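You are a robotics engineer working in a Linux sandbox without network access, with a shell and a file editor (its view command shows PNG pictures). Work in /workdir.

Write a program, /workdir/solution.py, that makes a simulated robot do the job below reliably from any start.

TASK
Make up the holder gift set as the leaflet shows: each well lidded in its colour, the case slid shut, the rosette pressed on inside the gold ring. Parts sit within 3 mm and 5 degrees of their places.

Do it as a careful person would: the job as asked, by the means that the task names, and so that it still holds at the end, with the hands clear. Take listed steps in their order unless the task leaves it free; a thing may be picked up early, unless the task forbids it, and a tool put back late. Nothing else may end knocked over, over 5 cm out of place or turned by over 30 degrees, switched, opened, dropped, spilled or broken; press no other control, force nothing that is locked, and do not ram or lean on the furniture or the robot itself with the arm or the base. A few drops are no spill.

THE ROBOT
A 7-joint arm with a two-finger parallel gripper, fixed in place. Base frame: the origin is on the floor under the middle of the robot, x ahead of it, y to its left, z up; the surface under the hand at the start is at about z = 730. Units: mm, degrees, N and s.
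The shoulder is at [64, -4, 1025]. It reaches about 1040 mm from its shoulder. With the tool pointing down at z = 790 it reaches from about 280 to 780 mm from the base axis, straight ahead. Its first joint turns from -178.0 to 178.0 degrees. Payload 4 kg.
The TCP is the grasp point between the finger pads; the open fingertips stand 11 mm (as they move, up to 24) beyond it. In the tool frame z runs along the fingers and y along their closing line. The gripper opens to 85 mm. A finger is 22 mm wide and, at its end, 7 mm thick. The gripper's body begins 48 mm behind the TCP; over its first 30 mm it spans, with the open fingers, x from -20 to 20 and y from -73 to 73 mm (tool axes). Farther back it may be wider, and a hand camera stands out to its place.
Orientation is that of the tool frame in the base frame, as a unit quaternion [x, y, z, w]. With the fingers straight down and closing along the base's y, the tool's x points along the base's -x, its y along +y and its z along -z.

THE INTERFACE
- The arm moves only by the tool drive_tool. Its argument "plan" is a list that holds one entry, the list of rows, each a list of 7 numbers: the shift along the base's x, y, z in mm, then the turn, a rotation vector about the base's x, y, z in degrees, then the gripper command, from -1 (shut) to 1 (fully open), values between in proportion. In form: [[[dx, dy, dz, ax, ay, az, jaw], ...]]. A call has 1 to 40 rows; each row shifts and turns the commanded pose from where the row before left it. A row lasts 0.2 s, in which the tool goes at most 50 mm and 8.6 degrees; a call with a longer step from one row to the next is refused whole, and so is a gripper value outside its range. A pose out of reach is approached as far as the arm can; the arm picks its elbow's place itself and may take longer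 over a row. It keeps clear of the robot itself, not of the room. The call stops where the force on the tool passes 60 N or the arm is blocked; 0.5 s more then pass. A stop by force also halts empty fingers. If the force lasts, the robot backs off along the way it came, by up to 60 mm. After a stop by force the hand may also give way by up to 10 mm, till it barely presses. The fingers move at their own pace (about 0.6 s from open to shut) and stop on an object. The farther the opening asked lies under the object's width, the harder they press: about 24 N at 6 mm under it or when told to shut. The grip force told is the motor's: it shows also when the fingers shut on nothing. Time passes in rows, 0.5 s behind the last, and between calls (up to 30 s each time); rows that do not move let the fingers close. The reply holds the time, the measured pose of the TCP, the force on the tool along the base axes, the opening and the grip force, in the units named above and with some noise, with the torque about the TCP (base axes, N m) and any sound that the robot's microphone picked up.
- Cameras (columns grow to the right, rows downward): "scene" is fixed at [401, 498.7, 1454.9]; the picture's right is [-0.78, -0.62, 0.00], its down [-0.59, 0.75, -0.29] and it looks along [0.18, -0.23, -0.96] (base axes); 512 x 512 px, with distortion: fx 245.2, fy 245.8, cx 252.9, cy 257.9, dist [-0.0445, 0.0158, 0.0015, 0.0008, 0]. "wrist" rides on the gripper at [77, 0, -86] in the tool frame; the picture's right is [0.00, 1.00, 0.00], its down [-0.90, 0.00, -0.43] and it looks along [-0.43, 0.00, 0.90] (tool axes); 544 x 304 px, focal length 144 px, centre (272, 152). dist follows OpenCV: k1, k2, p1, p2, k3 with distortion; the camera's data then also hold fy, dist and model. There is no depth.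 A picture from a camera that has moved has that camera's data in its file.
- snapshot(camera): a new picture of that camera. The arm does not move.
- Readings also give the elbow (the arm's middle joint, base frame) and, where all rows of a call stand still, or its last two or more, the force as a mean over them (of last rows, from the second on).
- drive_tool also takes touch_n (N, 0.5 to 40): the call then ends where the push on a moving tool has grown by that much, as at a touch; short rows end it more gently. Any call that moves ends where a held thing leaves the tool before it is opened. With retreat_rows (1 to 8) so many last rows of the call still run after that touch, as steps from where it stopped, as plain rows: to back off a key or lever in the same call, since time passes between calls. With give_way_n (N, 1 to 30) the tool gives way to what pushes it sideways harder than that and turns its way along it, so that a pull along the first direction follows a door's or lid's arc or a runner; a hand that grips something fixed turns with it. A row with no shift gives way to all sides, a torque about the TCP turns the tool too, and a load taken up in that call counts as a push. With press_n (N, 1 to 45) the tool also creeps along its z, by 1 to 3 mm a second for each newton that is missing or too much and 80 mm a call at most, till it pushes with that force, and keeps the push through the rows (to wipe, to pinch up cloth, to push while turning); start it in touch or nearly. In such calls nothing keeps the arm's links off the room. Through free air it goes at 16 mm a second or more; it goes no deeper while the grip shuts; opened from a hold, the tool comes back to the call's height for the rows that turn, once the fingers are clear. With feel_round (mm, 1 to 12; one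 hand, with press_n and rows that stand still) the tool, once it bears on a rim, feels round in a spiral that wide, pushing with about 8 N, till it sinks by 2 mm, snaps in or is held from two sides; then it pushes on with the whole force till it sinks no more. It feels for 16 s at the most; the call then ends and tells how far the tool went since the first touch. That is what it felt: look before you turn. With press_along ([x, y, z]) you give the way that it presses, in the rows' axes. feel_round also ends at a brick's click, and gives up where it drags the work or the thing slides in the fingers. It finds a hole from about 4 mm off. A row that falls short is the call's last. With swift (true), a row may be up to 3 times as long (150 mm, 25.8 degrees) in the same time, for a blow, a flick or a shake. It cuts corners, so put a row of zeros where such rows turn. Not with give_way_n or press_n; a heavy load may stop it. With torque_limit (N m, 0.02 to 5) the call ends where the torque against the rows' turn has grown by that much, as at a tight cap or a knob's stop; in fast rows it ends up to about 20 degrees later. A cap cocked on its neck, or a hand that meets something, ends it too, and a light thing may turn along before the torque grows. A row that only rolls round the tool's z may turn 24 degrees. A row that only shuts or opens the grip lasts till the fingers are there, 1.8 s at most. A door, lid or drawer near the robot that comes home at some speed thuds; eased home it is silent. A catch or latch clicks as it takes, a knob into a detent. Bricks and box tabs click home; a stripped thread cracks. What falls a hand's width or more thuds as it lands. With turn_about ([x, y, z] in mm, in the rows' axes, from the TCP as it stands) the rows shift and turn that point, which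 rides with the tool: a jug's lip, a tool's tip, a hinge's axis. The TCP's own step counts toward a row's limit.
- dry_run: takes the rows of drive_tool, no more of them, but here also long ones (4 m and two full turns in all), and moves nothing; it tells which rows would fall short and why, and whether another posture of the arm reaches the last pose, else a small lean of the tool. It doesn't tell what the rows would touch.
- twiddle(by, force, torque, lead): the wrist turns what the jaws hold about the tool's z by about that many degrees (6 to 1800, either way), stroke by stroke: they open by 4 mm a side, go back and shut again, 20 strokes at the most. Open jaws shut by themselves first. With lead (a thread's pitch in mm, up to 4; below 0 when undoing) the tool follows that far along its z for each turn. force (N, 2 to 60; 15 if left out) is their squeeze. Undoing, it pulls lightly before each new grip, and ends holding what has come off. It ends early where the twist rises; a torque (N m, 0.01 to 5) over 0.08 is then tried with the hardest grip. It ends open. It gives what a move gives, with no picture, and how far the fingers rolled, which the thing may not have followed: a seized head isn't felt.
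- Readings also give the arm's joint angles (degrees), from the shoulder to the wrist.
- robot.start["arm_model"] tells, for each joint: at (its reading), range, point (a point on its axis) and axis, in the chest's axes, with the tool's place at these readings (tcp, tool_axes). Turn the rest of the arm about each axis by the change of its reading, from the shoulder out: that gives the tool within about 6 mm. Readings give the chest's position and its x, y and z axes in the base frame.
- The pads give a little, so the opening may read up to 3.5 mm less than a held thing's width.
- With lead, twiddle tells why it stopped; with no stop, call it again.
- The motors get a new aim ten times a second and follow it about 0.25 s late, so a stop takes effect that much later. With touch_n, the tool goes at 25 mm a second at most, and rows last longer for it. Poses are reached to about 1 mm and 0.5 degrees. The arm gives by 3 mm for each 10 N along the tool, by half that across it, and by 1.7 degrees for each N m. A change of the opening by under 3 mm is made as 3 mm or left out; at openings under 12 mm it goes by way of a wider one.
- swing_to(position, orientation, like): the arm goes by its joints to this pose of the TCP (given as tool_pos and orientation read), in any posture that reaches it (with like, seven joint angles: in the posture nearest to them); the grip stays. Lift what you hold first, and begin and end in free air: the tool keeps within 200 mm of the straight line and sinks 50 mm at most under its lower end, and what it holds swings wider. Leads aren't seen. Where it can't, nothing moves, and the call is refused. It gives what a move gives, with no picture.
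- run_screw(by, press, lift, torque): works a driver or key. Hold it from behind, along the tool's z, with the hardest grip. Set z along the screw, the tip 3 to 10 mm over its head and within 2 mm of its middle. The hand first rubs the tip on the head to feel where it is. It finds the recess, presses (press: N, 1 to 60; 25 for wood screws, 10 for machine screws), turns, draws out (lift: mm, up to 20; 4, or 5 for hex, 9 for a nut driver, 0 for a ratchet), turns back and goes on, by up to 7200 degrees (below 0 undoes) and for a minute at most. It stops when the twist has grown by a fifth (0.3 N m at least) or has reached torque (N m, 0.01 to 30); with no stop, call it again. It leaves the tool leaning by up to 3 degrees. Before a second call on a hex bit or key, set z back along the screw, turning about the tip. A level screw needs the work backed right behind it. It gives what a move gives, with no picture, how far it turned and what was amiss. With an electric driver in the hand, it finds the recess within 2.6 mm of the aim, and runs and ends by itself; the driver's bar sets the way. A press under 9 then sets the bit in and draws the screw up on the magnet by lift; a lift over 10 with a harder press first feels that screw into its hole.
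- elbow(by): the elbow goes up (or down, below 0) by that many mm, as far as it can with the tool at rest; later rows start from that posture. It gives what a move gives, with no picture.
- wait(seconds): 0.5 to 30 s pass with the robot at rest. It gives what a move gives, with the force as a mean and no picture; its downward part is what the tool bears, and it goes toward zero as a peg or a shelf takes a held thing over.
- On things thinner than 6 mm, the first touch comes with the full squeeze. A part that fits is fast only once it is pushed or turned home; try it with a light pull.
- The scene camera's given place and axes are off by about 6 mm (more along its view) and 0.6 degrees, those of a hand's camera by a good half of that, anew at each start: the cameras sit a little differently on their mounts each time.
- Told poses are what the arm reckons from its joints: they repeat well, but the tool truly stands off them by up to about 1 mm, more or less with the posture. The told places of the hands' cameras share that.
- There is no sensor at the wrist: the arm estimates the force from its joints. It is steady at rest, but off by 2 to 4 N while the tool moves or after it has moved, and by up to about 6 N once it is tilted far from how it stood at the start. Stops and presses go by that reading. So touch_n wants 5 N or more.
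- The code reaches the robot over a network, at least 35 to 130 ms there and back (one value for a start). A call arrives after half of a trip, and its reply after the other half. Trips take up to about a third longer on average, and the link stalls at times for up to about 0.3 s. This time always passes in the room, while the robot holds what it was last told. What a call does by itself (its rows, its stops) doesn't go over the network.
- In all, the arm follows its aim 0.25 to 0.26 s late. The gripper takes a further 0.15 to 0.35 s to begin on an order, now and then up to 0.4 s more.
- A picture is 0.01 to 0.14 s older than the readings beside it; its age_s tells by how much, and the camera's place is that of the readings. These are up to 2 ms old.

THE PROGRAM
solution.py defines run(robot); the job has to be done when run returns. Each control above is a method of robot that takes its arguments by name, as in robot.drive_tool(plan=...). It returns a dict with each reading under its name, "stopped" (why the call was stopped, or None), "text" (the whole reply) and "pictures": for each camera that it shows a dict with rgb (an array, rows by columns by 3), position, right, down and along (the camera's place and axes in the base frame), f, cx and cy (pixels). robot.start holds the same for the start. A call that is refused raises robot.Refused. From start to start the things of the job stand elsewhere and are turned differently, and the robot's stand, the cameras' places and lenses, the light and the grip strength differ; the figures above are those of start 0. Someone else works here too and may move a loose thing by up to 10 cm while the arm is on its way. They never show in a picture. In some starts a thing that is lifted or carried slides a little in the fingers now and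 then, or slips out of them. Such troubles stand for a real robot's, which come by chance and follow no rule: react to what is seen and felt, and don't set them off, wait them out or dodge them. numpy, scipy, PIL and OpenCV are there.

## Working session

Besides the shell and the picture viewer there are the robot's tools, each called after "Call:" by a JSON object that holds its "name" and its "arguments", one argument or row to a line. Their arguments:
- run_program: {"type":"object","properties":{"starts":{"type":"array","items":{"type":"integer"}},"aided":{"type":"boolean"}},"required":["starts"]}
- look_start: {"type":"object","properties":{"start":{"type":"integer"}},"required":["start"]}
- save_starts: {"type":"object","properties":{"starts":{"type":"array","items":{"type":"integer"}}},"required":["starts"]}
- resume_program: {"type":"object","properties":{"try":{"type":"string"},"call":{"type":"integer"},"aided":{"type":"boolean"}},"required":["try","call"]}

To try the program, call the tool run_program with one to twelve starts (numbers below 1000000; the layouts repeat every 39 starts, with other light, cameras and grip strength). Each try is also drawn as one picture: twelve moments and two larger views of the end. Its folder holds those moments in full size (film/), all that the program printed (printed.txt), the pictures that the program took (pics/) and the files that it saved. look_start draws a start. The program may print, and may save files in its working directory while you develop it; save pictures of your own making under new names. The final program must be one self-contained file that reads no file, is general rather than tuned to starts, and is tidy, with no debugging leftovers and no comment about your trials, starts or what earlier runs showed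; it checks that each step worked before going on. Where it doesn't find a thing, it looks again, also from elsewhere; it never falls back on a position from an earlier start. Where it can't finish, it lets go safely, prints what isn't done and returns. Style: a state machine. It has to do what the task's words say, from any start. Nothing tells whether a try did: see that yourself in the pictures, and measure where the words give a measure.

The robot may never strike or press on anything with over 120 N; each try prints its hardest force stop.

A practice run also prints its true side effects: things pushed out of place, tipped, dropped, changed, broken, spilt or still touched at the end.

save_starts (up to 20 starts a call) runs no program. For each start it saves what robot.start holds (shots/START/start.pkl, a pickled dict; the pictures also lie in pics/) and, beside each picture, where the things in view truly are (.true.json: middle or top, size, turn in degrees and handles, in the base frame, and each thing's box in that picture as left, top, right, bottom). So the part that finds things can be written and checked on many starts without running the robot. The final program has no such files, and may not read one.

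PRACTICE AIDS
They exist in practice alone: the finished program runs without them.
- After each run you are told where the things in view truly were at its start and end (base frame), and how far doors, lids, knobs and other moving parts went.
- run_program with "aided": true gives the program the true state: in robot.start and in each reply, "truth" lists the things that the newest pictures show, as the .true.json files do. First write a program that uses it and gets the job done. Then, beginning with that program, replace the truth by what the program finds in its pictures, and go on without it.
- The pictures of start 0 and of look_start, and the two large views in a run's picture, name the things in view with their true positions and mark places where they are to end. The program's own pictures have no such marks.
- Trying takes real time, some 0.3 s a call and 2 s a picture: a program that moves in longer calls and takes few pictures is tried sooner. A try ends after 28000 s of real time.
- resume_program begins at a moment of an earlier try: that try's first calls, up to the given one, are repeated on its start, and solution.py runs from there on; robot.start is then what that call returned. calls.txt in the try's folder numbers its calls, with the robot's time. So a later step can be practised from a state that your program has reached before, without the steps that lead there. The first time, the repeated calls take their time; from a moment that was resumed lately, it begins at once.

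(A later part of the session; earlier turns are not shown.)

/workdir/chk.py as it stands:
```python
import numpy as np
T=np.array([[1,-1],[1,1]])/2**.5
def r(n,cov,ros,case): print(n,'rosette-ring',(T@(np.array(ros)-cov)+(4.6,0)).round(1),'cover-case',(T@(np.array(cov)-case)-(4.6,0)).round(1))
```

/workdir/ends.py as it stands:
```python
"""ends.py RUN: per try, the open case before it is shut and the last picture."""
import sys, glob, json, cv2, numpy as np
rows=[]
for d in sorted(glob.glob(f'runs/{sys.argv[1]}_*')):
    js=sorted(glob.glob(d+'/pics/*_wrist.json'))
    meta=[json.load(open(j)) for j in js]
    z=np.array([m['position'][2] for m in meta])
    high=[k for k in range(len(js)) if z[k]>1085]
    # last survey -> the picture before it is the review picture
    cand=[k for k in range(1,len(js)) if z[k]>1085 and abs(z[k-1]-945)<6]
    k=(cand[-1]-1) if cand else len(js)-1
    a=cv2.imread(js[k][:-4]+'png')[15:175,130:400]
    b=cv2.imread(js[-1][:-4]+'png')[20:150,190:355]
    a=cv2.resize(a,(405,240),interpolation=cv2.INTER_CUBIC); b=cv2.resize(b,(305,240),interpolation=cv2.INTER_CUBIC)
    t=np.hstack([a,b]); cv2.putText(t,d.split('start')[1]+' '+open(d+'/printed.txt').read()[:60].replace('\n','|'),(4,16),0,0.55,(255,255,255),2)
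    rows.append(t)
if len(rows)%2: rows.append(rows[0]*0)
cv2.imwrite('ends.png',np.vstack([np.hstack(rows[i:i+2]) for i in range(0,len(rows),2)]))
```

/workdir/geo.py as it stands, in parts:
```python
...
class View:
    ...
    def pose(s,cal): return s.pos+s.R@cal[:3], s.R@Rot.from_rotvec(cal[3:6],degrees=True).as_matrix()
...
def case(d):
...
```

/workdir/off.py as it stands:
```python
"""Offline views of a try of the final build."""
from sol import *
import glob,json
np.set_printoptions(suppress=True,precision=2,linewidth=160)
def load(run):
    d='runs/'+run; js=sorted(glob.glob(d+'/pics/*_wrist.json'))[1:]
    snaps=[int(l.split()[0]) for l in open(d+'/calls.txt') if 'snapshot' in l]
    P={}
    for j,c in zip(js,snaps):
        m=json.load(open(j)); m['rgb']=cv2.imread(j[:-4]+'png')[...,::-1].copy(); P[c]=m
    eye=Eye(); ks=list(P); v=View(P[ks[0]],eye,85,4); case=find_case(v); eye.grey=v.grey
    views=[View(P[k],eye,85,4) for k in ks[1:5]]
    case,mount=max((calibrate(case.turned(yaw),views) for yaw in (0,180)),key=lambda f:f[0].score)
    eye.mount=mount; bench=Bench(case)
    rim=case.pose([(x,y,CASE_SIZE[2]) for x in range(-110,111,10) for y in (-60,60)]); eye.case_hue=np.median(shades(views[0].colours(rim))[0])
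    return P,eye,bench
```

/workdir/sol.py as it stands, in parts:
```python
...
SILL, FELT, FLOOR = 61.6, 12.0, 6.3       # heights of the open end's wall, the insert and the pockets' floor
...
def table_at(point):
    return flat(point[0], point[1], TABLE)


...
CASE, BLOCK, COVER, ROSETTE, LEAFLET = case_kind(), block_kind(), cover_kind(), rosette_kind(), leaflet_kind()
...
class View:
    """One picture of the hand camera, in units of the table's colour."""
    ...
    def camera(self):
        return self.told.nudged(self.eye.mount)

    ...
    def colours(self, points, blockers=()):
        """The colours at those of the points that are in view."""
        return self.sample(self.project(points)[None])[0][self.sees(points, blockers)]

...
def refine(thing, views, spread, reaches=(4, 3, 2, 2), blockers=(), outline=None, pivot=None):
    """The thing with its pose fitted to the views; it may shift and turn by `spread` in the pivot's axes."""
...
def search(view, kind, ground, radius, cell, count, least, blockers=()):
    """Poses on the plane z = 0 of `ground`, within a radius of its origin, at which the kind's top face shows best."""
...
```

View /workdir/ends.png

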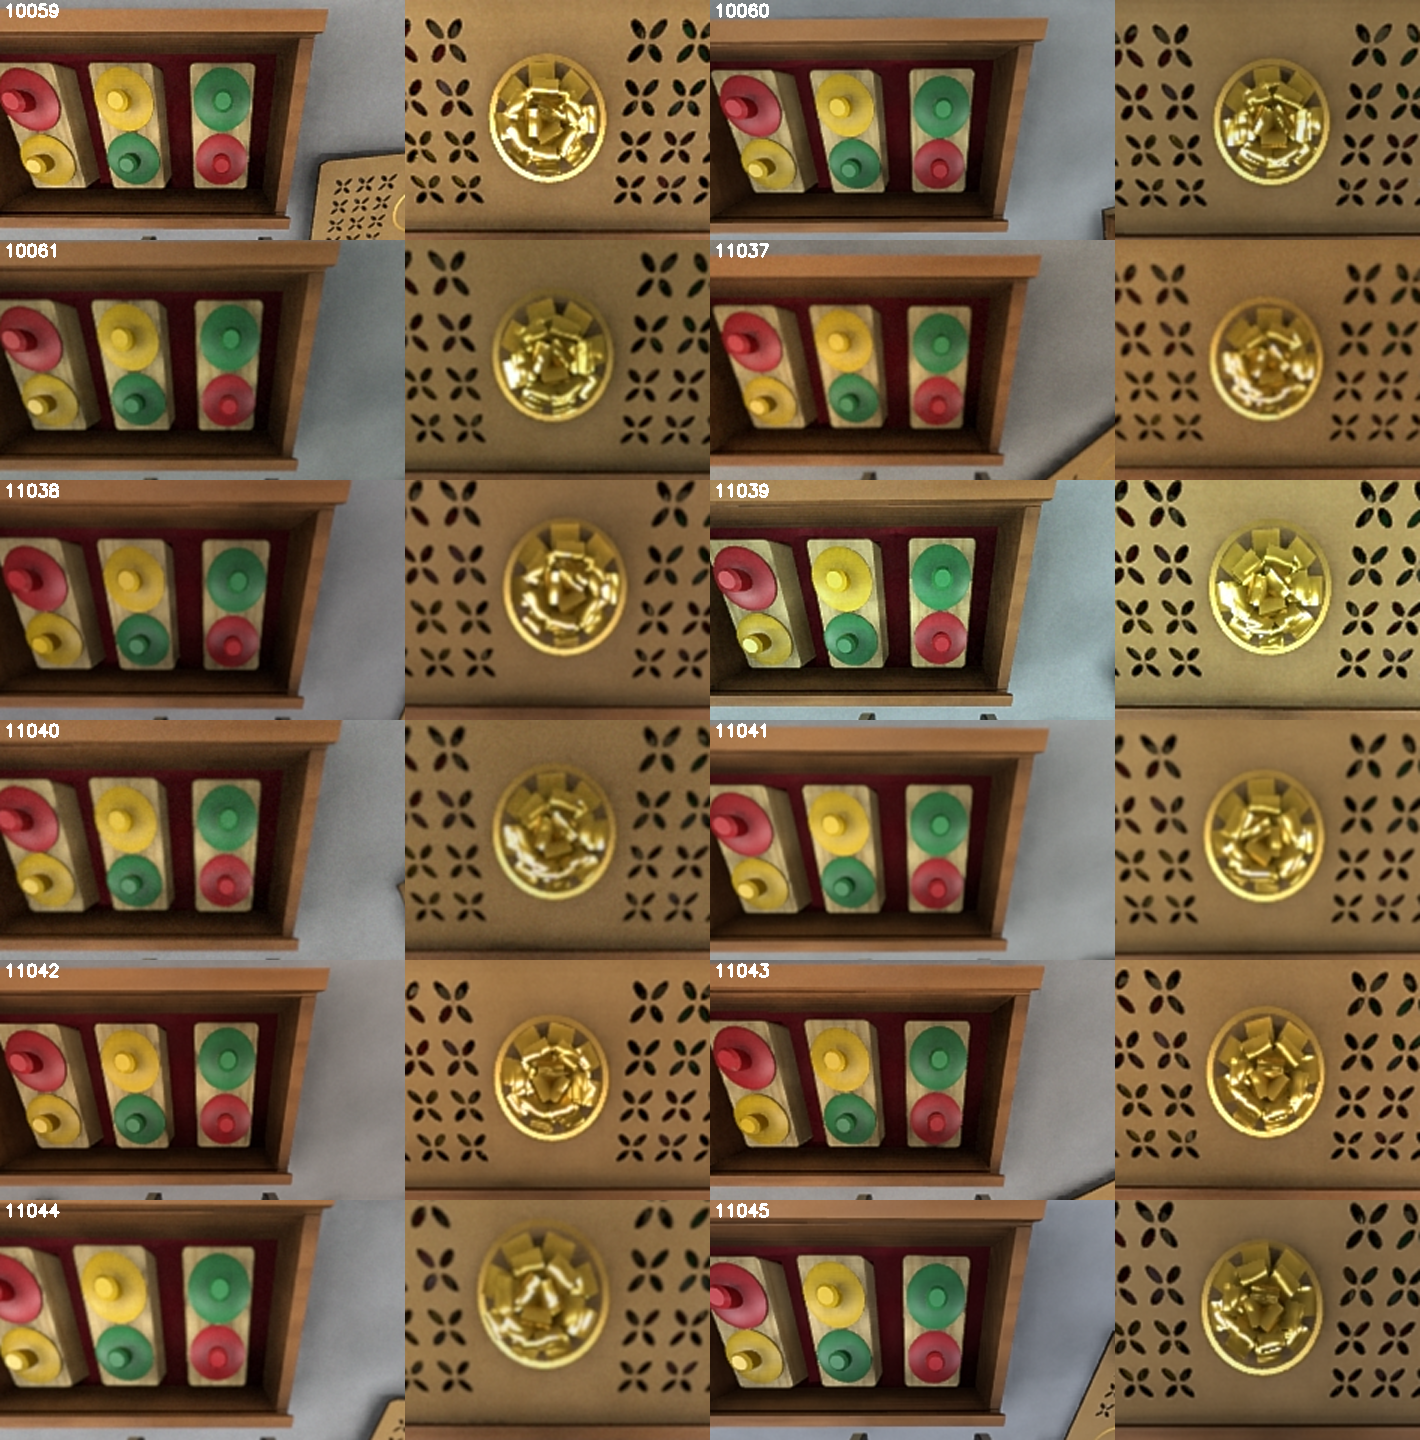

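```bash
cd /workdir && sed -n 1,217p src/d_shapes.py | grep -n -i "BRIGHT\|WARM\|tint\|DARK\|= Kind\|^def \|^class " | cut -c1-190
```

```text
5:class Box:
46:class Drum(Box):
55:class Holder(Box):
63:def fingertip(opening):
68:def fingers(opening):
83:WARM, RED, GREEN, OCHRE = (1, 0, -1), (1, -1, 0), (-1, 1, 0), (0, 1, -1)
84:YELLOW, BRIGHT, WHITE, NOT_RED = (0.5, 0.5, -1), (0.4, 0.4, 0.2), (0, 0.3, 0.7), (-0.3, 1, -0.3)
87:class Outline:
88:    """Points along a thing's edges.  Across an edge, toward `inward`, the colour measure `tint` rises.
93:    FIELDS = ("point", "along", "inward", "tint", "side")
95:    def __init__(self, point, along, inward, tint, side=0):
97:        self.along, self.inward, self.tint = (np.broadcast_to(v, self.point.shape) for v in (along, inward, tint))
101:    def line(cls, start, end, inward, tint, spacing=7.0, side=0):
105:        return cls(start + np.outer(steps, span / length), span / length, inward, tint, side)
108:    def ring(cls, centre, radius, sense, tint, count, side=0):
111:        return cls(centre + radius * outward, np.cross(Z, outward), -sense * outward, tint, side)
118:        return Outline(pose(self.point), self.along @ pose.R.T, self.inward @ pose.R.T, self.tint, self.side)
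121:class Kind:
132:def case_kind():
136:        face += [Outline.line((-a, s * b, top), (a, s * b, top), -s * Y, WARM),
138:        details.append(Outline.line((a, s * b, top), (a, s * y, top), -X, WARM))
144:        edges += [Outline.line((s * a, -y, z), (s * a, y, z), -s * X, WARM, 5),
150:def block_kind():
153:        face += [Outline.line((-a, s * b, top), (a, s * b, top), -s * Y, BRIGHT),
154:                 Outline.line((s * a, -b, top), (s * a, b, top), -s * X, BRIGHT),
155:                 Outline.ring((s * WELL, 0, top), WELL_RADIUS, -1, BRIGHT, 24)]
159:def lid_kind(name, tint):
160:    face = [Outline.ring((0, 0, DISC), 20.8, 1, tint, 60, side=1), Outline.ring((0, 0, PLUG), 20.8, 1, tint, 60, side=-1)]
162:    return Kind(name, face, [Outline.ring((0, 0, KNOB), 5.3, 1, BRIGHT, 24)], solids, 0,
163:                in_hand=Outline.ring((0, 0, DISC), 20.8, 1, tint, 150))
169:def cover_kind():
171:    face = [Outline.line((front, 5 - b, 0), (front, b - 5, 0), X, WARM, 5),
176:        face.append(Outline.line((front + 6, s * b, 0), (back, s * b, 0), -s * Y, WARM))
178:    petal = Outline([(6.5, -2, 0), (6.5, 2, 0)], X, [-Y, Y], WARM)
184:def rosette_kind():
185:    face = [Outline.ring((0, 0, 7), 20, 1, WARM, 32)]
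189:def leaflet_kind():
198:EDGE = Kind("table edge", [Outline.line((-130, 0, 0), (130, 0, 0), Y, BRIGHT, 4)], [], [], 360)
200:FITTINGS = Kind("pocket floors", [CASE.face], [], [Box.between((-113, -55, 0), (113, 55, FLOOR))], 360)
201:FELT_INSERT = Kind("felt", [CASE.face], [], [Box.between((x - 11, -55, 0), (x + 11, 55, FELT)) for x in (-105, -35, 35, 105)] +
208:class Thing:
210:        self.kind, self.pose, self.score = kind, pose, score
```

```bash
cd /workdir && cat > t36.py <<'E'
from off import *
import sys
P,eye,bench=load(sys.argv[1]); print(eye.grey,eye.case_hue,bench.case.score,eye.mount)
def pr(n,v,pts,bl=()):
    c=v.colours(pts,bl)*eye.grey
    if len(c): print(n,np.median(c,axis=0).round(),(np.median(c,axis=0)/eye.grey).round(2))
ks=list(P)
v=View(P[ks[4]],eye,85,4); case=bench.case.pose
pr('rim',v,case([(x,60,73) for x in range(-100,101,10)]))
pr('felt',v,case([(x,y,FELT) for x in (-35,35) for y in range(-40,41,8)]),bench.case.solids)
pr('floor',v,case([(x,y,7) for x in (-70,0,70) for y in range(-30,31,8)]),bench.case.solids)
for k in ks[5:8]:
    v=View(P[k],eye,85,4); g=table_at(v.camera.p)
    for guess in search(v,BLOCK,g,330,2.0,6,0.3,bench.bulk):
        b=refine(guess,[v],(5,5,0,0,0,5),(3,2,2),bench.bulk)
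        if b.score>0.5: print(k,b.pose.p.round(),round(b.pose.yaw),round(guess.score,2),round(b.score,2),end=' '); pr('top',v,b.pose([(x,y,32.6) for x in (-3,0,3,-42,42) for y in (-17,17)]))
E
python3 t36.py 128_start10055; python3 t36.py 130_start11042; grep -v "^$" runs/128_start10055/calls.txt | wc -l
```

```text
[255. 255. 255.] 55.33056 0.8460869565217392 [-1.84 -3.45 -4.51 -0.03  0.14  0.1 ]
rim [255. 255. 176.] [1.   1.   0.69]
felt [255.  83.  95.] [1.   0.33 0.37]
floor [255. 229. 144.] [1.   0.9  0.57]
[156. 150. 146.] 26.82695 0.7314734088927637 [ 0.75  0.01 -3.43  0.12 -0.06  0.15]
rim [167. 110.  68.] [1.07 0.73 0.47]
felt [121.  28.  33.] [0.78 0.19 0.23]
floor [120.  88.  54.] [0.77 0.59 0.37]
13 [655. -84. 730.] 111 0.43 0.53 top [151. 113.  73.] [0.97 0.75 0.5 ]
13 [659. -69. 730.] 111 0.41 0.75 top [128.  95.  58.] [0.82 0.63 0.4 ]
15 [271. 355. 730.] 15 0.98 1.0 top [250. 213. 150.] [1.6  1.42 1.03]
15 [309. 494. 730.] 106 0.97 1.0 top [255. 230. 163.] [1.63 1.54 1.12]
15 [405. 418. 730.] 19 0.95 0.98 top [255. 228. 160.] [1.63 1.52 1.1 ]
15 [322. 453. 730.] 108 0.59 0.57 top [254. 229. 160.] [1.63 1.52 1.09]
15 [364. 404. 730.] 19 0.59 0.54 top [247. 213. 157.] [1.58 1.42 1.07]
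15 [390. 390. 730.] 104 0.58 0.58 top [222. 195. 139.] [1.42 1.3  0.95]
17 [309. 493. 730.] 105 0.98 1.0 top [243. 211. 150.] [1.56 1.41 1.03]
17 [270. 354. 730.] 15 0.98 1.0 top [213. 177. 121.] [1.37 1.18 0.83]
17 [405. 417. 730.] 19 0.98 1.0 top [240. 207. 146.] [1.54 1.38 1.  ]
17 [364. 403. 730.] 18 0.59 0.54 top [234. 199. 137.] [1.5  1.33 0.94]
17 [446. 430. 730.] 16 0.57 0.56 top [202. 171. 134.] [1.3  1.14 0.92]
17 [312. 365. 730.] 15 0.57 0.52 top [211. 175. 123.] [1.35 1.17 0.84]
74
```

Call:
{"name": "run_program", "arguments": {
  "starts": [11046,11047,11048,11049,11050,11051,11052,11053,11054,11055,11056,11057]
}}

```text
start 11046: the program ran to its end; ended at 595 s after 349 calls; force stops 0; side effects: none; picture: runs/131_start11046/film.png
truly, at the start (base frame, mm): waxed holder block middle [305.0, 423.0, 746.0], turned -146.0 degrees; waxed holder block middle [454.0, 553.0, 746.0], turned -135.0 degrees; waxed holder block middle [331.0, 341.0, 746.0], turned 50.0 degrees; knobbed lid middle [429.0, 295.0, 743.0], turned 180.0 degrees; knobbed lid middle [474.0, 166.0, 743.0], turned 9.0 degrees; knobbed lid middle [589.0, 189.0, 743.0], turned 62.0 degrees; knobbed lid middle [189.0, 489.0, 743.0], turned -98.0 degrees; knobbed lid middle [514.0, 245.0, 743.0], turned 140.0 degrees; knobbed lid middle [745.0, 264.0, 743.0], turned -69.0 degrees; sliding fretwork lid middle [775.0, 66.0, 748.0], turned -153.0 degrees; stick-on rosette middle [335.0, 577.0, 740.0], turned 135.0 degrees; wooden collar middle [136.0, 590.0, 754.0], turned -49.0 degrees; narrow ribbon reel middle [95.0, 631.0, 763.0], turned 130.0 degrees; narrow ribbon reel middle [54.0, 672.0, 763.0], turned 130.0 degrees; narrow ribbon reel middle [13.0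, 713.0, 763.0], turned 130.0 degrees
truly, at the end (base frame, mm): waxed holder block middle [511.0, 441.0, 752.0], turned -135.0 degrees; waxed holder block middle [611.0, 342.0, 752.0], turned -135.0 degrees; waxed holder block middle [560.0, 393.0, 752.0], turned 45.0 degrees; knobbed lid middle [526.0, 457.0, 774.0], turned -169.0 degrees; knobbed lid middle [497.0, 426.0, 775.0], turned 38.0 degrees; knobbed lid middle [627.0, 358.0, 775.0], turned 140.0 degrees; knobbed lid middle [596.0, 328.0, 775.0], turned -56.0 degrees; sliding fretwork lid middle [563.0, 388.0, 802.0], turned -45.0 degrees; stick-on rosette middle [560.0, 392.0, 806.0], turned -44.0 degrees; presentation case middle [560.0, 392.0, 766.0], turned -45.0 degrees; leaflet middle [802.0, 520.0, 863.0], turned -55.0 degrees

start 11047: the program ran to its end; ended at 599 s after 336 calls; force stops 0; side effects: none; picture: runs/131_start11047/film.png
truly, at the start (base frame, mm): waxed holder block middle [189.0, 427.0, 746.0], turned -16.0 degrees; waxed holder block middle [337.0, 531.0, 746.0], turned -118.0 degrees; waxed holder block middle [443.0, 260.0, 746.0], turned 122.0 degrees; knobbed lid middle [325.0, 274.0, 743.0], turned 149.0 degrees; knobbed lid middle [820.0, 153.0, 743.0], turned 64.0 degrees; knobbed lid middle [697.0, 145.0, 743.0], turned -131.0 degrees; knobbed lid middle [463.0, 525.0, 743.0], turned -172.0 degrees; knobbed lid middle [489.0, 149.0, 743.0], turned -46.0 degrees; knobbed lid middle [576.0, 133.0, 743.0], turned -165.0 degrees; sliding fretwork lid middle [645.0, -42.0, 752.0], turned 129.0 degrees; stick-on rosette middle [348.0, 368.0, 740.0], turned -146.0 degrees; presentation case middle [561.0, 320.0, 766.0], turned -45.0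 degrees
truly, at the end (base frame, mm): waxed holder block middle [511.0, 370.0, 752.0], turned -135.0 degrees; waxed holder block middle [610.0, 271.0, 752.0], turned 45.0 degrees; knobbed lid middle [596.0, 256.0, 775.0], turned 133.0 degrees; knobbed lid middle [497.0, 354.0, 775.0], turned 94.0 degrees; knobbed lid middle [626.0, 286.0, 775.0], turned -117.0 degrees; knobbed lid middle [527.0, 385.0, 775.0], turned -135.0 degrees; sliding fretwork lid middle [562.0, 317.0, 802.0], turned -45.0 degrees; stick-on rosette middle [559.0, 319.0, 806.0], turned 27.0 degrees; presentation case middle [559.0, 320.0, 766.0], turned -45.0 degrees; leaflet middle [713.0, 479.0, 863.0], turned -46.0 degrees

start 11048: the program ran to its end; ended at 559 s after 332 calls; force stops 0; side effects: none; picture: runs/131_start11048/film.png
truly, at the start (base frame, mm): waxed holder block middle [287.0, 379.0, 746.0], turned 173.0 degrees; waxed holder block middle [482.0, 472.0, 746.0], turned 141.0 degrees; waxed holder block middle [426.0, 184.0, 746.0], turned 48.0 degrees; knobbed lid middle [354.0, 288.0, 743.0], turned 61.0 degrees; knobbed lid middle [615.0, 55.0, 743.0], turned -82.0 degrees; knobbed lid middle [568.0, 0.0, 743.0], turned -146.0 degrees; knobbed lid middle [546.0, 186.0, 743.0], turned -43.0 degrees; knobbed lid middle [511.0, 105.0, 743.0], turned -30.0 degrees; knobbed lid middle [479.0, 369.0, 743.0], turned 69.0 degrees; sliding fretwork lid middle [807.0, -57.0, 747.0], turned -12.0 degrees; stick-on rosette middle [418.0, 429.0, 740.0], turned 100.0 degrees; wooden collar middle [206.0, 448.0, 754.0], turned -49.0 degrees; narrow ribbon reel middle [165.0, 489.0, 763.0], turned 130.0 degrees; narrow ribbon reel middle [124.0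, 530.0, 763.0], turned 130.0 degrees; narrow ribbon reel middle [83.0, 571.0, 763.0], turned 130.0 degrees; stop peg middle [14.0, 605.0, 758.0], turned -45.0 degrees
truly, at the end (base frame, mm): waxed holder block middle [631.0, 250.0, 752.0], turned -135.0 degrees; waxed holder block middle [681.0, 202.0, 752.0], turned -135.0 degrees; waxed holder block middle [581.0, 299.0, 752.0], turned 45.0 degrees; knobbed lid middle [596.0, 315.0, 775.0], turned 45.0 degrees; knobbed lid middle [696.0, 218.0, 775.0], turned -131.0 degrees; knobbed lid middle [566.0, 284.0, 775.0], turned -44.0 degrees; knobbed lid middle [665.0, 187.0, 775.0], turned 55.0 degrees; sliding fretwork lid middle [634.0, 248.0, 802.0], turned -45.0 degrees; stick-on rosette middle [632.0, 250.0, 806.0], turned 93.0 degrees; presentation case middle [631.0, 250.0, 766.0], turned -45.0 degrees; leaflet middle [797.0, 432.0, 863.0], turned -39.0 degrees

start 11049: the program ran to its end; ended at 540 s after 302 calls; force stops 0; side effects: none; picture: runs/131_start11049/film.png
truly, at the start (base frame, mm): waxed holder block middle [210.0, 510.0, 746.0], turned -166.0 degrees; waxed holder block middle [318.0, 474.0, 746.0], turned 21.0 degrees; waxed holder block middle [323.0, 357.0, 746.0], turned 48.0 degrees; knobbed lid middle [251.0, 626.0, 743.0], turned -94.0 degrees; knobbed lid middle [408.0, 268.0, 743.0], turned 151.0 degrees; knobbed lid middle [453.0, 179.0, 743.0], turned -178.0 degrees; knobbed lid middle [602.0, 279.0, 743.0], turned 51.0 degrees; knobbed lid middle [440.0, 362.0, 743.0], turned -41.0 degrees; knobbed lid middle [495.0, 248.0, 743.0], turned 71.0 degrees; sliding fretwork lid middle [620.0, 144.0, 748.0], turned 50.0 degrees; stick-on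 rosette middle [361.0, 623.0, 740.0], turned -101.0 degrees
truly, at the end (base frame, mm): waxed holder block middle [574.0, 377.0, 752.0], turned -135.0 degrees; waxed holder block middle [524.0, 426.0, 752.0], turned 45.0 degrees; waxed holder block middle [475.0, 475.0, 752.0], turned 45.0 degrees; knobbed lid middle [558.0, 363.0, 775.0], turned -141.0 degrees; knobbed lid middle [459.0, 459.0, 775.0], turned 142.0 degrees; knobbed lid middle [589.0, 391.0, 775.0], turned -56.0 degrees; knobbed lid middle [490.0, 489.0, 775.0], turned 86.0 degrees; sliding fretwork lid middle [528.0, 425.0, 802.0], turned -45.0 degrees; stick-on rosette middle [525.0, 428.0, 806.0], turned 87.0 degrees; presentation case middle [525.0, 427.0, 766.0], turned -45.0 degrees; leaflet middle [776.0, 573.0, 863.0], turned -46.0 degrees

start 11050: the program ran to its end; ended at 532 s after 304 calls; force stops 0; side effects: none; picture: runs/131_start11050/film.png
truly, at the start (base frame, mm): waxed holder block middle [264.0, 434.0, 746.0], turned 52.0 degrees; waxed holder block middle [296.0, 343.0, 746.0], turned 52.0 degrees; waxed holder block middle [386.0, 642.0, 746.0], turned 79.0 degrees; knobbed lid middle [355.0, 283.0, 743.0], turned -148.0 degrees; knobbed lid middle [388.0, 449.0, 743.0], turned 42.0 degrees; knobbed lid middle [485.0, 211.0, 743.0], turned -70.0 degrees; knobbed lid middle [186.0, 514.0, 743.0], turned 50.0 degrees; knobbed lid middle [469.0, 571.0, 743.0], turned 27.0 degrees; knobbed lid middle [753.0, 253.0, 743.0], turned -7.0 degrees; sliding fretwork lid middle [612.0, 33.0, 752.0], turned -45.0 degrees; stick-on rosette middle [335.0, 498.0, 740.0], turned -45.0 degrees; presentation case middle [525.0, 356.0, 766.0], turned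 -45.0 degrees
truly, at the end (base frame, mm): waxed holder block middle [476.0, 407.0, 752.0], turned 45.0 degrees; waxed holder block middle [574.0, 308.0, 752.0], turned 45.0 degrees; knobbed lid middle [559.0, 293.0, 775.0], turned -163.0 degrees; knobbed lid middle [461.0, 391.0, 774.0], turned -34.0 degrees; knobbed lid middle [589.0, 324.0, 775.0], turned -70.0 degrees; knobbed lid middle [492.0, 421.0, 775.0], turned 24.0 degrees; sliding fretwork lid middle [528.0, 353.0, 802.0], turned -45.0 degrees; stick-on rosette middle [525.0, 358.0, 806.0], turned 135.0 degrees; presentation case middle [525.0, 356.0, 766.0], turned -45.0 degrees; leaflet middle [739.0, 529.0, 863.0], turned -48.0 degrees

start 11051: the program ran to its end; ended at 507 s after 303 calls; force stops 0; side effects: none; picture: runs/131_start11051/film.png
truly, at the start (base frame, mm): waxed holder block middle [446.0, 601.0, 746.0], turned -110.0 degrees; waxed holder block middle [311.0, 519.0, 746.0], turned 69.0 degrees; waxed holder block middle [423.0, 283.0, 746.0], turned 17.0 degrees; knobbed lid middle [446.0, 178.0, 743.0], turned 140.0 degrees; knobbed lid middle [497.0, 137.0, 743.0], turned -51.0 degrees; knobbed lid middle [554.0, 103.0, 743.0], turned 142.0 degrees; knobbed lid middle [480.0, 480.0, 743.0], turned 84.0 degrees; knobbed lid middle [812.0, 136.0, 743.0], turned 55.0 degrees; knobbed lid middle [553.0, 238.0, 743.0], turned 169.0 degrees; sliding fretwork lid middle [718.0, -3.0, 752.0], turned -45.0 degrees; stick-on rosette middle [282.0, 413.0, 740.0], turned -132.0 degrees; wooden collar middle [206.0, 519.0, 754.0], turned -49.0 degrees; narrow ribbon reel middle [165.0, 560.0, 763.0], turned 130.0 degrees; narrow ribbon reel middle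 [124.0, 601.0, 763.0], turned 130.0 degrees; narrow ribbon reel middle [83.0, 642.0, 763.0], turned 130.0 degrees; stop peg middle [14.0, 676.0, 758.0], turned -45.0 degrees
truly, at the end (base frame, mm): waxed holder block middle [581.0, 370.0, 752.0], turned 45.0 degrees; waxed holder block middle [680.0, 271.0, 752.0], turned 45.0 degrees; knobbed lid middle [665.0, 256.0, 775.0], turned 140.0 degrees; knobbed lid middle [696.0, 287.0, 775.0], turned 156.0 degrees; knobbed lid middle [566.0, 354.0, 775.0], turned 69.0 degrees; knobbed lid middle [596.0, 384.0, 775.0], turned 170.0 degrees; sliding fretwork lid middle [634.0, 317.0, 802.0], turned -45.0 degrees; stick-on rosette middle [630.0, 321.0, 806.0], turned -125.0 degrees; presentation case middle [631.0, 321.0, 766.0], turned -45.0 degrees; leaflet middle [823.0, 522.0, 863.0], turned -53.0 degrees

start 11052: the program ran to its end; ended at 520 s after 303 calls; force stops 0; side effects: none; picture: runs/131_start11052/film.png
truly, at the start (base frame, mm): waxed holder block middle [337.0, 355.0, 746.0], turned -126.0 degrees; waxed holder block middle [181.0, 401.0, 746.0], turned 21.0 degrees; waxed holder block middle [378.0, 237.0, 746.0], turned 40.0 degrees; knobbed lid middle [471.0, 469.0, 743.0], turned -74.0 degrees; knobbed lid middle [664.0, 101.0, 743.0], turned -86.0 degrees; knobbed lid middle [525.0, 108.0, 743.0], turned 30.0 degrees; knobbed lid middle [511.0, 216.0, 743.0], turned -42.0 degrees; knobbed lid middle [443.0, 143.0, 743.0], turned -167.0 degrees; knobbed lid middle [571.0, 54.0, 743.0], turned -2.0 degrees; sliding fretwork lid middle [726.0, -93.0, 753.0], turned -50.0 degrees; stick-on rosette middle [385.0, 510.0, 740.0], turned -108.0 degrees
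truly, at the end (base frame, mm): waxed holder block middle [546.0, 335.0, 752.0], turned -135.0 degrees; waxed holder block middle [645.0, 235.0, 752.0], turned 45.0 degrees; knobbed lid middle [562.0, 349.0, 775.0], turned -90.0 degrees; knobbed lid middle [531.0, 319.0, 775.0], turned -55.0 degrees; knobbed lid middle [661.0, 249.0, 775.0], turned 30.0 degrees; knobbed lid middle [630.0, 220.0, 775.0], turned 27.0 degrees; sliding fretwork lid middle [599.0, 283.0, 802.0], turned -45.0 degrees; stick-on rosette middle [595.0, 285.0, 806.0], turned 83.0 degrees; presentation case middle [595.0, 286.0, 766.0], turned -45.0 degrees; leaflet middle [791.0, 460.0, 863.0], turned -41.0 degrees

start 11053: the program ran to its end; ended at 563 s after 320 calls; force stops 0; side effects: none; picture: runs/131_start11053/film.png
truly, at the start (base frame, mm): waxed holder block middle [382.0, 454.0, 746.0], turned 148.0 degrees; waxed holder block middle [210.0, 390.0, 746.0], turned 178.0 degrees; waxed holder block middle [492.0, 619.0, 746.0], turned -78.0 degrees; knobbed lid middle [307.0, 262.0, 743.0], turned -9.0 degrees; knobbed lid middle [417.0, 152.0, 743.0], turned 151.0 degrees; knobbed lid middle [748.0, 182.0, 743.0], turned -74.0 degrees; knobbed lid middle [325.0, 564.0, 743.0], turned 2.0 degrees; knobbed lid middle [430.0, 239.0, 743.0], turned 55.0 degrees; knobbed lid middle [513.0, 181.0, 743.0], turned -72.0 degrees; sliding fretwork lid middle [648.0, -3.0, 752.0], turned -45.0 degrees; stick-on rosette middle [354.0, 341.0, 740.0], turned 130.0 degrees; presentation case middle [561.0, 320.0, 766.0], turned -45.0 degrees
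truly, at the end (base frame, mm): waxed holder block middle [512.0, 371.0, 752.0], turned -135.0 degrees; waxed holder block middle [610.0, 272.0, 752.0], turned -135.0 degrees; knobbed lid middle [594.0, 257.0, 775.0], turned -25.0 degrees; knobbed lid middle [496.0, 354.0, 775.0], turned 167.0 degrees; knobbed lid middle [626.0, 288.0, 775.0], turned 55.0 degrees; knobbed lid middle [528.0, 387.0, 775.0], turned -41.0 degrees; sliding fretwork lid middle [564.0, 318.0, 802.0], turned -45.0 degrees; stick-on rosette middle [562.0, 322.0, 806.0], turned -50.0 degrees; presentation case middle [560.0, 321.0, 766.0], turned -45.0 degrees; leaflet middle [840.0, 403.0, 863.0], turned -53.0 degrees

start 11054: the program ran to its end; ended at 648 s after 378 calls; force stops 0; side effects: none; picture: runs/131_start11054/film.png
truly, at the start (base frame, mm): waxed holder block middle [379.0, 486.0, 746.0], turned -122.0 degrees; waxed holder block middle [398.0, 243.0, 746.0], turned 29.0 degrees; waxed holder block middle [260.0, 328.0, 746.0], turned 171.0 degrees; knobbed lid middle [810.0, 14.0, 743.0], turned -45.0 degrees; knobbed lid middle [744.0, 61.0, 743.0], turned -65.0 degrees; knobbed lid middle [567.0, 21.0, 743.0], turned 124.0 degrees; knobbed lid middle [479.0, 162.0, 743.0], turned -66.0 degrees; knobbed lid middle [525.0, 101.0, 743.0], turned -32.0 degrees; knobbed lid middle [628.0, 62.0, 743.0], turned -40.0 degrees; sliding fretwork lid middle [718.0, -73.0, 752.0], turned -45.0 degrees; stick-on rosette middle [408.0, 381.0, 740.0], turned -133.0 degrees; presentation case middle [631.0, 250.0, 766.0], turned -45.0 degrees
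truly, at the end (base frame, mm): waxed holder block middle [581.0, 299.0, 752.0], turned -135.0 degrees; waxed holder block middle [681.0, 201.0, 752.0], turned -135.0 degrees; knobbed lid middle [664.0, 186.0, 775.0], turned -14.0 degrees; knobbed lid middle [567.0, 283.0, 775.0], turned -50.0 degrees; knobbed lid middle [695.0, 216.0, 774.0], turned -33.0 degrees; knobbed lid middle [596.0, 313.0, 775.0], turned -10.0 degrees; sliding fretwork lid middle [634.0, 247.0, 802.0], turned -45.0 degrees; stick-on rosette middle [631.0, 252.0, 806.0], turned 43.0 degrees; presentation case middle [631.0, 250.0, 766.0], turned -45.0 degrees; leaflet middle [874.0, 393.0, 863.0], turned -51.0 degrees

start 11055: the program ran to its end; ended at 726 s after 405 calls; force stops 0; side effects: none; picture: runs/131_start11055/film.png
truly, at the start (base frame, mm): waxed holder block middle [590.0, 610.0, 746.0], turned -29.0 degrees; waxed holder block middle [425.0, 537.0, 746.0], turned 76.0 degrees; waxed holder block middle [392.0, 255.0, 746.0], turned -35.0 degrees; knobbed lid middle [489.0, 168.0, 743.0], turned -40.0 degrees; knobbed lid middle [351.0, 346.0, 743.0], turned -73.0 degrees; knobbed lid middle [561.0, 63.0, 743.0], turned -36.0 degrees; knobbed lid middle [500.0, 459.0, 743.0], turned -70.0 degrees; knobbed lid middle [589.0, 208.0, 743.0], turned -25.0 degrees; knobbed lid middle [618.0, 118.0, 743.0], turned 106.0 degrees; sliding fretwork lid middle [757.0, 55.0, 747.0], turned 64.0 degrees; stick-on rosette middle [342.0, 581.0, 740.0], turned -25.0 degrees; wooden collar middle [206.0, 519.0, 754.0], turned -49.0 degrees; presentation case middle [631.0, 320.0, 766.0], turned -45.0 degrees; narrow ribbon reel middle [165.0, 560.0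, 763.0], turned 130.0 degrees
truly, at the end (base frame, mm): waxed holder block middle [631.0, 319.0, 752.0], turned 45.0 degrees; waxed holder block middle [581.0, 370.0, 752.0], turned 45.0 degrees; waxed holder block middle [680.0, 272.0, 752.0], turned 45.0 degrees; knobbed lid middle [665.0, 256.0, 775.0], turned -23.0 degrees; knobbed lid middle [566.0, 355.0, 775.0], turned -89.0 degrees; knobbed lid middle [695.0, 288.0, 774.0], turned -11.0 degrees; knobbed lid middle [597.0, 385.0, 775.0], turned 120.0 degrees; sliding fretwork lid middle [634.0, 316.0, 802.0], turned -45.0 degrees; stick-on rosette middle [629.0, 321.0, 806.0], turned -34.0 degrees; presentation case middle [630.0, 320.0, 766.0], turned -45.0 degrees; leaflet middle [822.0, 407.0, 863.0], turned -49.0 degrees

start 11056: the program ran to its end; ended at 599 s after 339 calls; force stops 0; side effects: none; picture: runs/131_start11056/film.png
truly, at the start (base frame, mm): waxed holder block middle [342.0, 345.0, 746.0], turned -36.0 degrees; waxed holder block middle [313.0, 505.0, 746.0], turned -45.0 degrees; waxed holder block middle [422.0, 258.0, 746.0], turned 166.0 degrees; knobbed lid middle [518.0, 176.0, 743.0], turned -115.0 degrees; knobbed lid middle [434.0, 131.0, 743.0], turned 26.0 degrees; knobbed lid middle [552.0, 92.0, 743.0], turned -94.0 degrees; knobbed lid middle [712.0, 120.0, 743.0], turned 111.0 degrees; knobbed lid middle [433.0, 456.0, 743.0], turned -37.0 degrees; knobbed lid middle [839.0, 36.0, 743.0], turned -132.0 degrees; sliding fretwork lid middle [683.0, -38.0, 752.0], turned -45.0 degrees; stick-on rosette middle [557.0, 545.0, 740.0], turned 22.0 degrees; presentation case middle [596.0, 285.0, 766.0], turned -45.0 degrees; wooden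 collar middle [171.0, 484.0, 754.0], turned -49.0 degrees; narrow ribbon reel middle [130.0, 525.0, 763.0], turned 130.0 degrees; narrow ribbon reel middle [89.0, 566.0, 763.0], turned 130.0 degrees
truly, at the end (base frame, mm): waxed holder block middle [646.0, 236.0, 752.0], turned 45.0 degrees; waxed holder block middle [547.0, 335.0, 752.0], turned -135.0 degrees; knobbed lid middle [563.0, 351.0, 775.0], turned -100.0 degrees; knobbed lid middle [533.0, 320.0, 775.0], turned 27.0 degrees; knobbed lid middle [662.0, 251.0, 775.0], turned -94.0 degrees; knobbed lid middle [631.0, 221.0, 774.0], turned -102.0 degrees; sliding fretwork lid middle [599.0, 283.0, 802.0], turned -45.0 degrees; stick-on rosette middle [597.0, 285.0, 806.0], turned -144.0 degrees; presentation case middle [595.0, 286.0, 766.0], turned -45.0 degrees; leaflet middle [795.0, 387.0, 863.0], turned -47.0 degrees

start 11057: the program ran to its end; ended at 542 s after 306 calls; force stops 0; side effects: none; picture: runs/131_start11057/film.png
truly, at the start (base frame, mm): waxed holder block middle [367.0, 494.0, 746.0], turned 69.0 degrees; waxed holder block middle [280.0, 342.0, 746.0], turned 27.0 degrees; waxed holder block middle [222.0, 515.0, 746.0], turned 26.0 degrees; knobbed lid middle [290.0, 239.0, 743.0], turned 17.0 degrees; knobbed lid middle [138.0, 312.0, 743.0], turned -48.0 degrees; knobbed lid middle [435.0, 93.0, 743.0], turned -25.0 degrees; knobbed lid middle [407.0, 215.0, 743.0], turned 107.0 degrees; knobbed lid middle [671.0, 215.0, 743.0], turned -60.0 degrees; knobbed lid middle [470.0, 159.0, 743.0], turned 143.0 degrees; sliding fretwork lid middle [593.0, 18.0, 743.0], turned 45.0 degrees; stick-on rosette middle [331.0, 576.0, 740.0],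 turned -62.0 degrees; wooden collar middle [65.0, 519.0, 754.0], turned -49.0 degrees; narrow ribbon reel middle [24.0, 560.0, 763.0], turned 130.0 degrees; narrow ribbon reel middle [-17.0, 601.0, 763.0], turned 130.0 degrees; narrow ribbon reel middle [-58.0, 642.0, 763.0], turned 130.0 degrees; presentation case middle [490.0, 320.0, 766.0], turned -45.0 degrees
truly, at the end (base frame, mm): waxed holder block middle [441.0, 370.0, 752.0], turned 45.0 degrees; waxed holder block middle [540.0, 272.0, 752.0], turned 45.0 degrees; knobbed lid middle [456.0, 384.0, 775.0], turned 15.0 degrees; knobbed lid middle [425.0, 354.0, 775.0], turned 123.0 degrees; knobbed lid middle [554.0, 287.0, 775.0], turned -46.0 degrees; knobbed lid middle [525.0, 256.0, 775.0], turned 158.0 degrees; sliding fretwork lid middle [492.0, 318.0, 802.0], turned -45.0 degrees; stick-on rosette middle [489.0, 321.0, 806.0], turned 130.0 degrees; presentation case middle [489.0, 321.0, 766.0], turned -45.0 degrees; leaflet middle [692.0, 504.0, 863.0], turned -44.0 degrees
```

```bash
cd /workdir && python3 - <<'E'
from chk import r
r(11046,(563,388),(560,392),(560,392));r(11047,(562,317),(559,319),(559,320));r(11048,(634,248),(632,250),(631,250))
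r(11049,(528,425),(525,428),(525,427));r(11050,(528,353),(525,358),(525,356));r(11051,(634,317),(630,321),(631,321))
r(11052,(599,283),(595,285),(595,286));r(11053,(564,318),(562,322),(560,321));r(11054,(634,247),(631,252),(631,250))
r(11055,(634,316),(629,321),(630,320));r(11056,(599,283),(597,285),(595,286));r(11057,(492,318),(489,321),(489,321))
E
cat runs/131_*/printed.txt; python3 ends.py 131 >/dev/null; sed -n '/def judge_rosette/,$p' src/h_job.py
```

```text
11046 rosette-ring [-0.3  0.7] cover-case [ 0.3 -0.7]
11047 rosette-ring [ 1.1 -0.7] cover-case [-0.4  0. ]
11048 rosette-ring [1.8 0. ] cover-case [-1.1  0.7]
11049 rosette-ring [0.4 0. ] cover-case [-1.1  0.7]
11050 rosette-ring [-1.1  1.4] cover-case [-0.4  0. ]
11051 rosette-ring [-1.1  0. ] cover-case [ 0.3 -0.7]
11052 rosette-ring [ 0.4 -1.4] cover-case [0.3 0.7]
11053 rosette-ring [0.4 1.4] cover-case [0.3 0.7]
11054 rosette-ring [-1.1  1.4] cover-case [-0.4  0. ]
11055 rosette-ring [-2.5  0. ] cover-case [1.1 0. ]
11056 rosette-ring [1.8 0. ] cover-case [0.3 0.7]
11057 rosette-ring [0.4 0. ] cover-case [-0.4  0. ]
    def judge_rosette(self, view):
        """The state that the rosette's place on the cover calls for."""
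        cover = self.step.base.result
        spot = rosette_on_cover(view, cover)
        if spot is None:
            return self.choose
        self.target = Thing(ROSETTE, cover.pose @ Pose(spot))
        miss = np.linalg.norm(spot)
        note("  ring", spot, self.pressed, *truth(self.target), *ring_truth())  # DEV
        if miss > (2.3 if self.pressed else 1.9) and self.nudges < MAX_TRIES:
            return self.nudge
        if miss > 3:
            raise GiveUp("the rosette is off the ring's middle")
        if not self.pressed:
            return self.press
        self.step.result = self.target
        return self.choose

    def nudge(self):
        """Centre the rosette.  Only a long stroke gets it loose: so first across the cover, which can't slide that way, then back.

        The last stroke always comes from the same side, so that it leaves the cover at the same end of its play.
        """
        arm, ring = self.arm, self.step.base.result.pose
        x, y, _ = ring.inverse()(self.target.pose.p)
        if self.nudges > 1 and abs(y) < 6:
            self.overrun = float(np.clip(self.overrun + 0.4 * y, -3, 3))
        self.nudges += 1
        self.pressed = False
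        arm.set_jaws(CAGE)
        stops = [y] if y > 13 else [y, -11, 14] if y > 0 else [y, 14]
        way = ring([(x, stop, 0) for stop in stops] + [(0, -self.overrun, 0)])
        for start, end in zip(way, way[1:]):
            hands = plan_sweep(start, end, self.bench.solids())
            if hands is None:
                raise GiveUp("the rosette lies where it can't be pushed into the ring")
            self.travel(hands[0].shifted(Z * 26), hands[0].p[2] + 26)
            through = arm.move(hands[0], step=5, touch_n=5) and arm.shift(hands[1].p - arm.aim.p, 4, touch_n=PUSH_FORCE)
            note("  swept", through, ring.R.T @ (arm.pose.p - hands[1].p), ring.R.T @ arm.force, *ring_truth())  # DEV
            if through:
                arm.move(hands[2])
            self.rise(26)
            if not through:
                break
        return self.check_top

    def press(self):
        """Press the rosette on.  If it comes up with a fingertip, dab it down until it stays, and press anew."""
        arm = self.arm
        axes = arm.pose.R
        top = Pose(self.target.pose(Z * ROSETTE_SIZE[1]) + Z * 11 * abs(axes[2, 0]) - axes[:, 2] * fingertip(0), axes)
        self.step.attempt()
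        arm.set_jaws(0)
        self.travel(top.shifted(Z * 15), TABLE + 125)
        for force, rows in [(PRESS_FORCE, 20)] + [(8, 6)] * 10:
            self.ease(top.shifted(Z * 3))
            arm.press(force, rows)
            note("  pressed", arm.pose.p - top.p, arm.force)  # DEV
            self.pressed = arm.force[2] > 0.7 * PRESS_FORCE
            if not self.clings():
                break
            arm.grip(0)
        return self.check_top

    def finish(self):
        """Leave nothing in the fingers, and the hand well above the table."""
        if self.laden:
            self.arm.shift(Z * (TABLE - self.arm.pose.p[2]), 5, touch_n=6)
            self.let_go()
        self.rise(max(0, TABLE + 220 - self.arm.pose.p[2]))


def run(robot):
    Job(robot).run()
```

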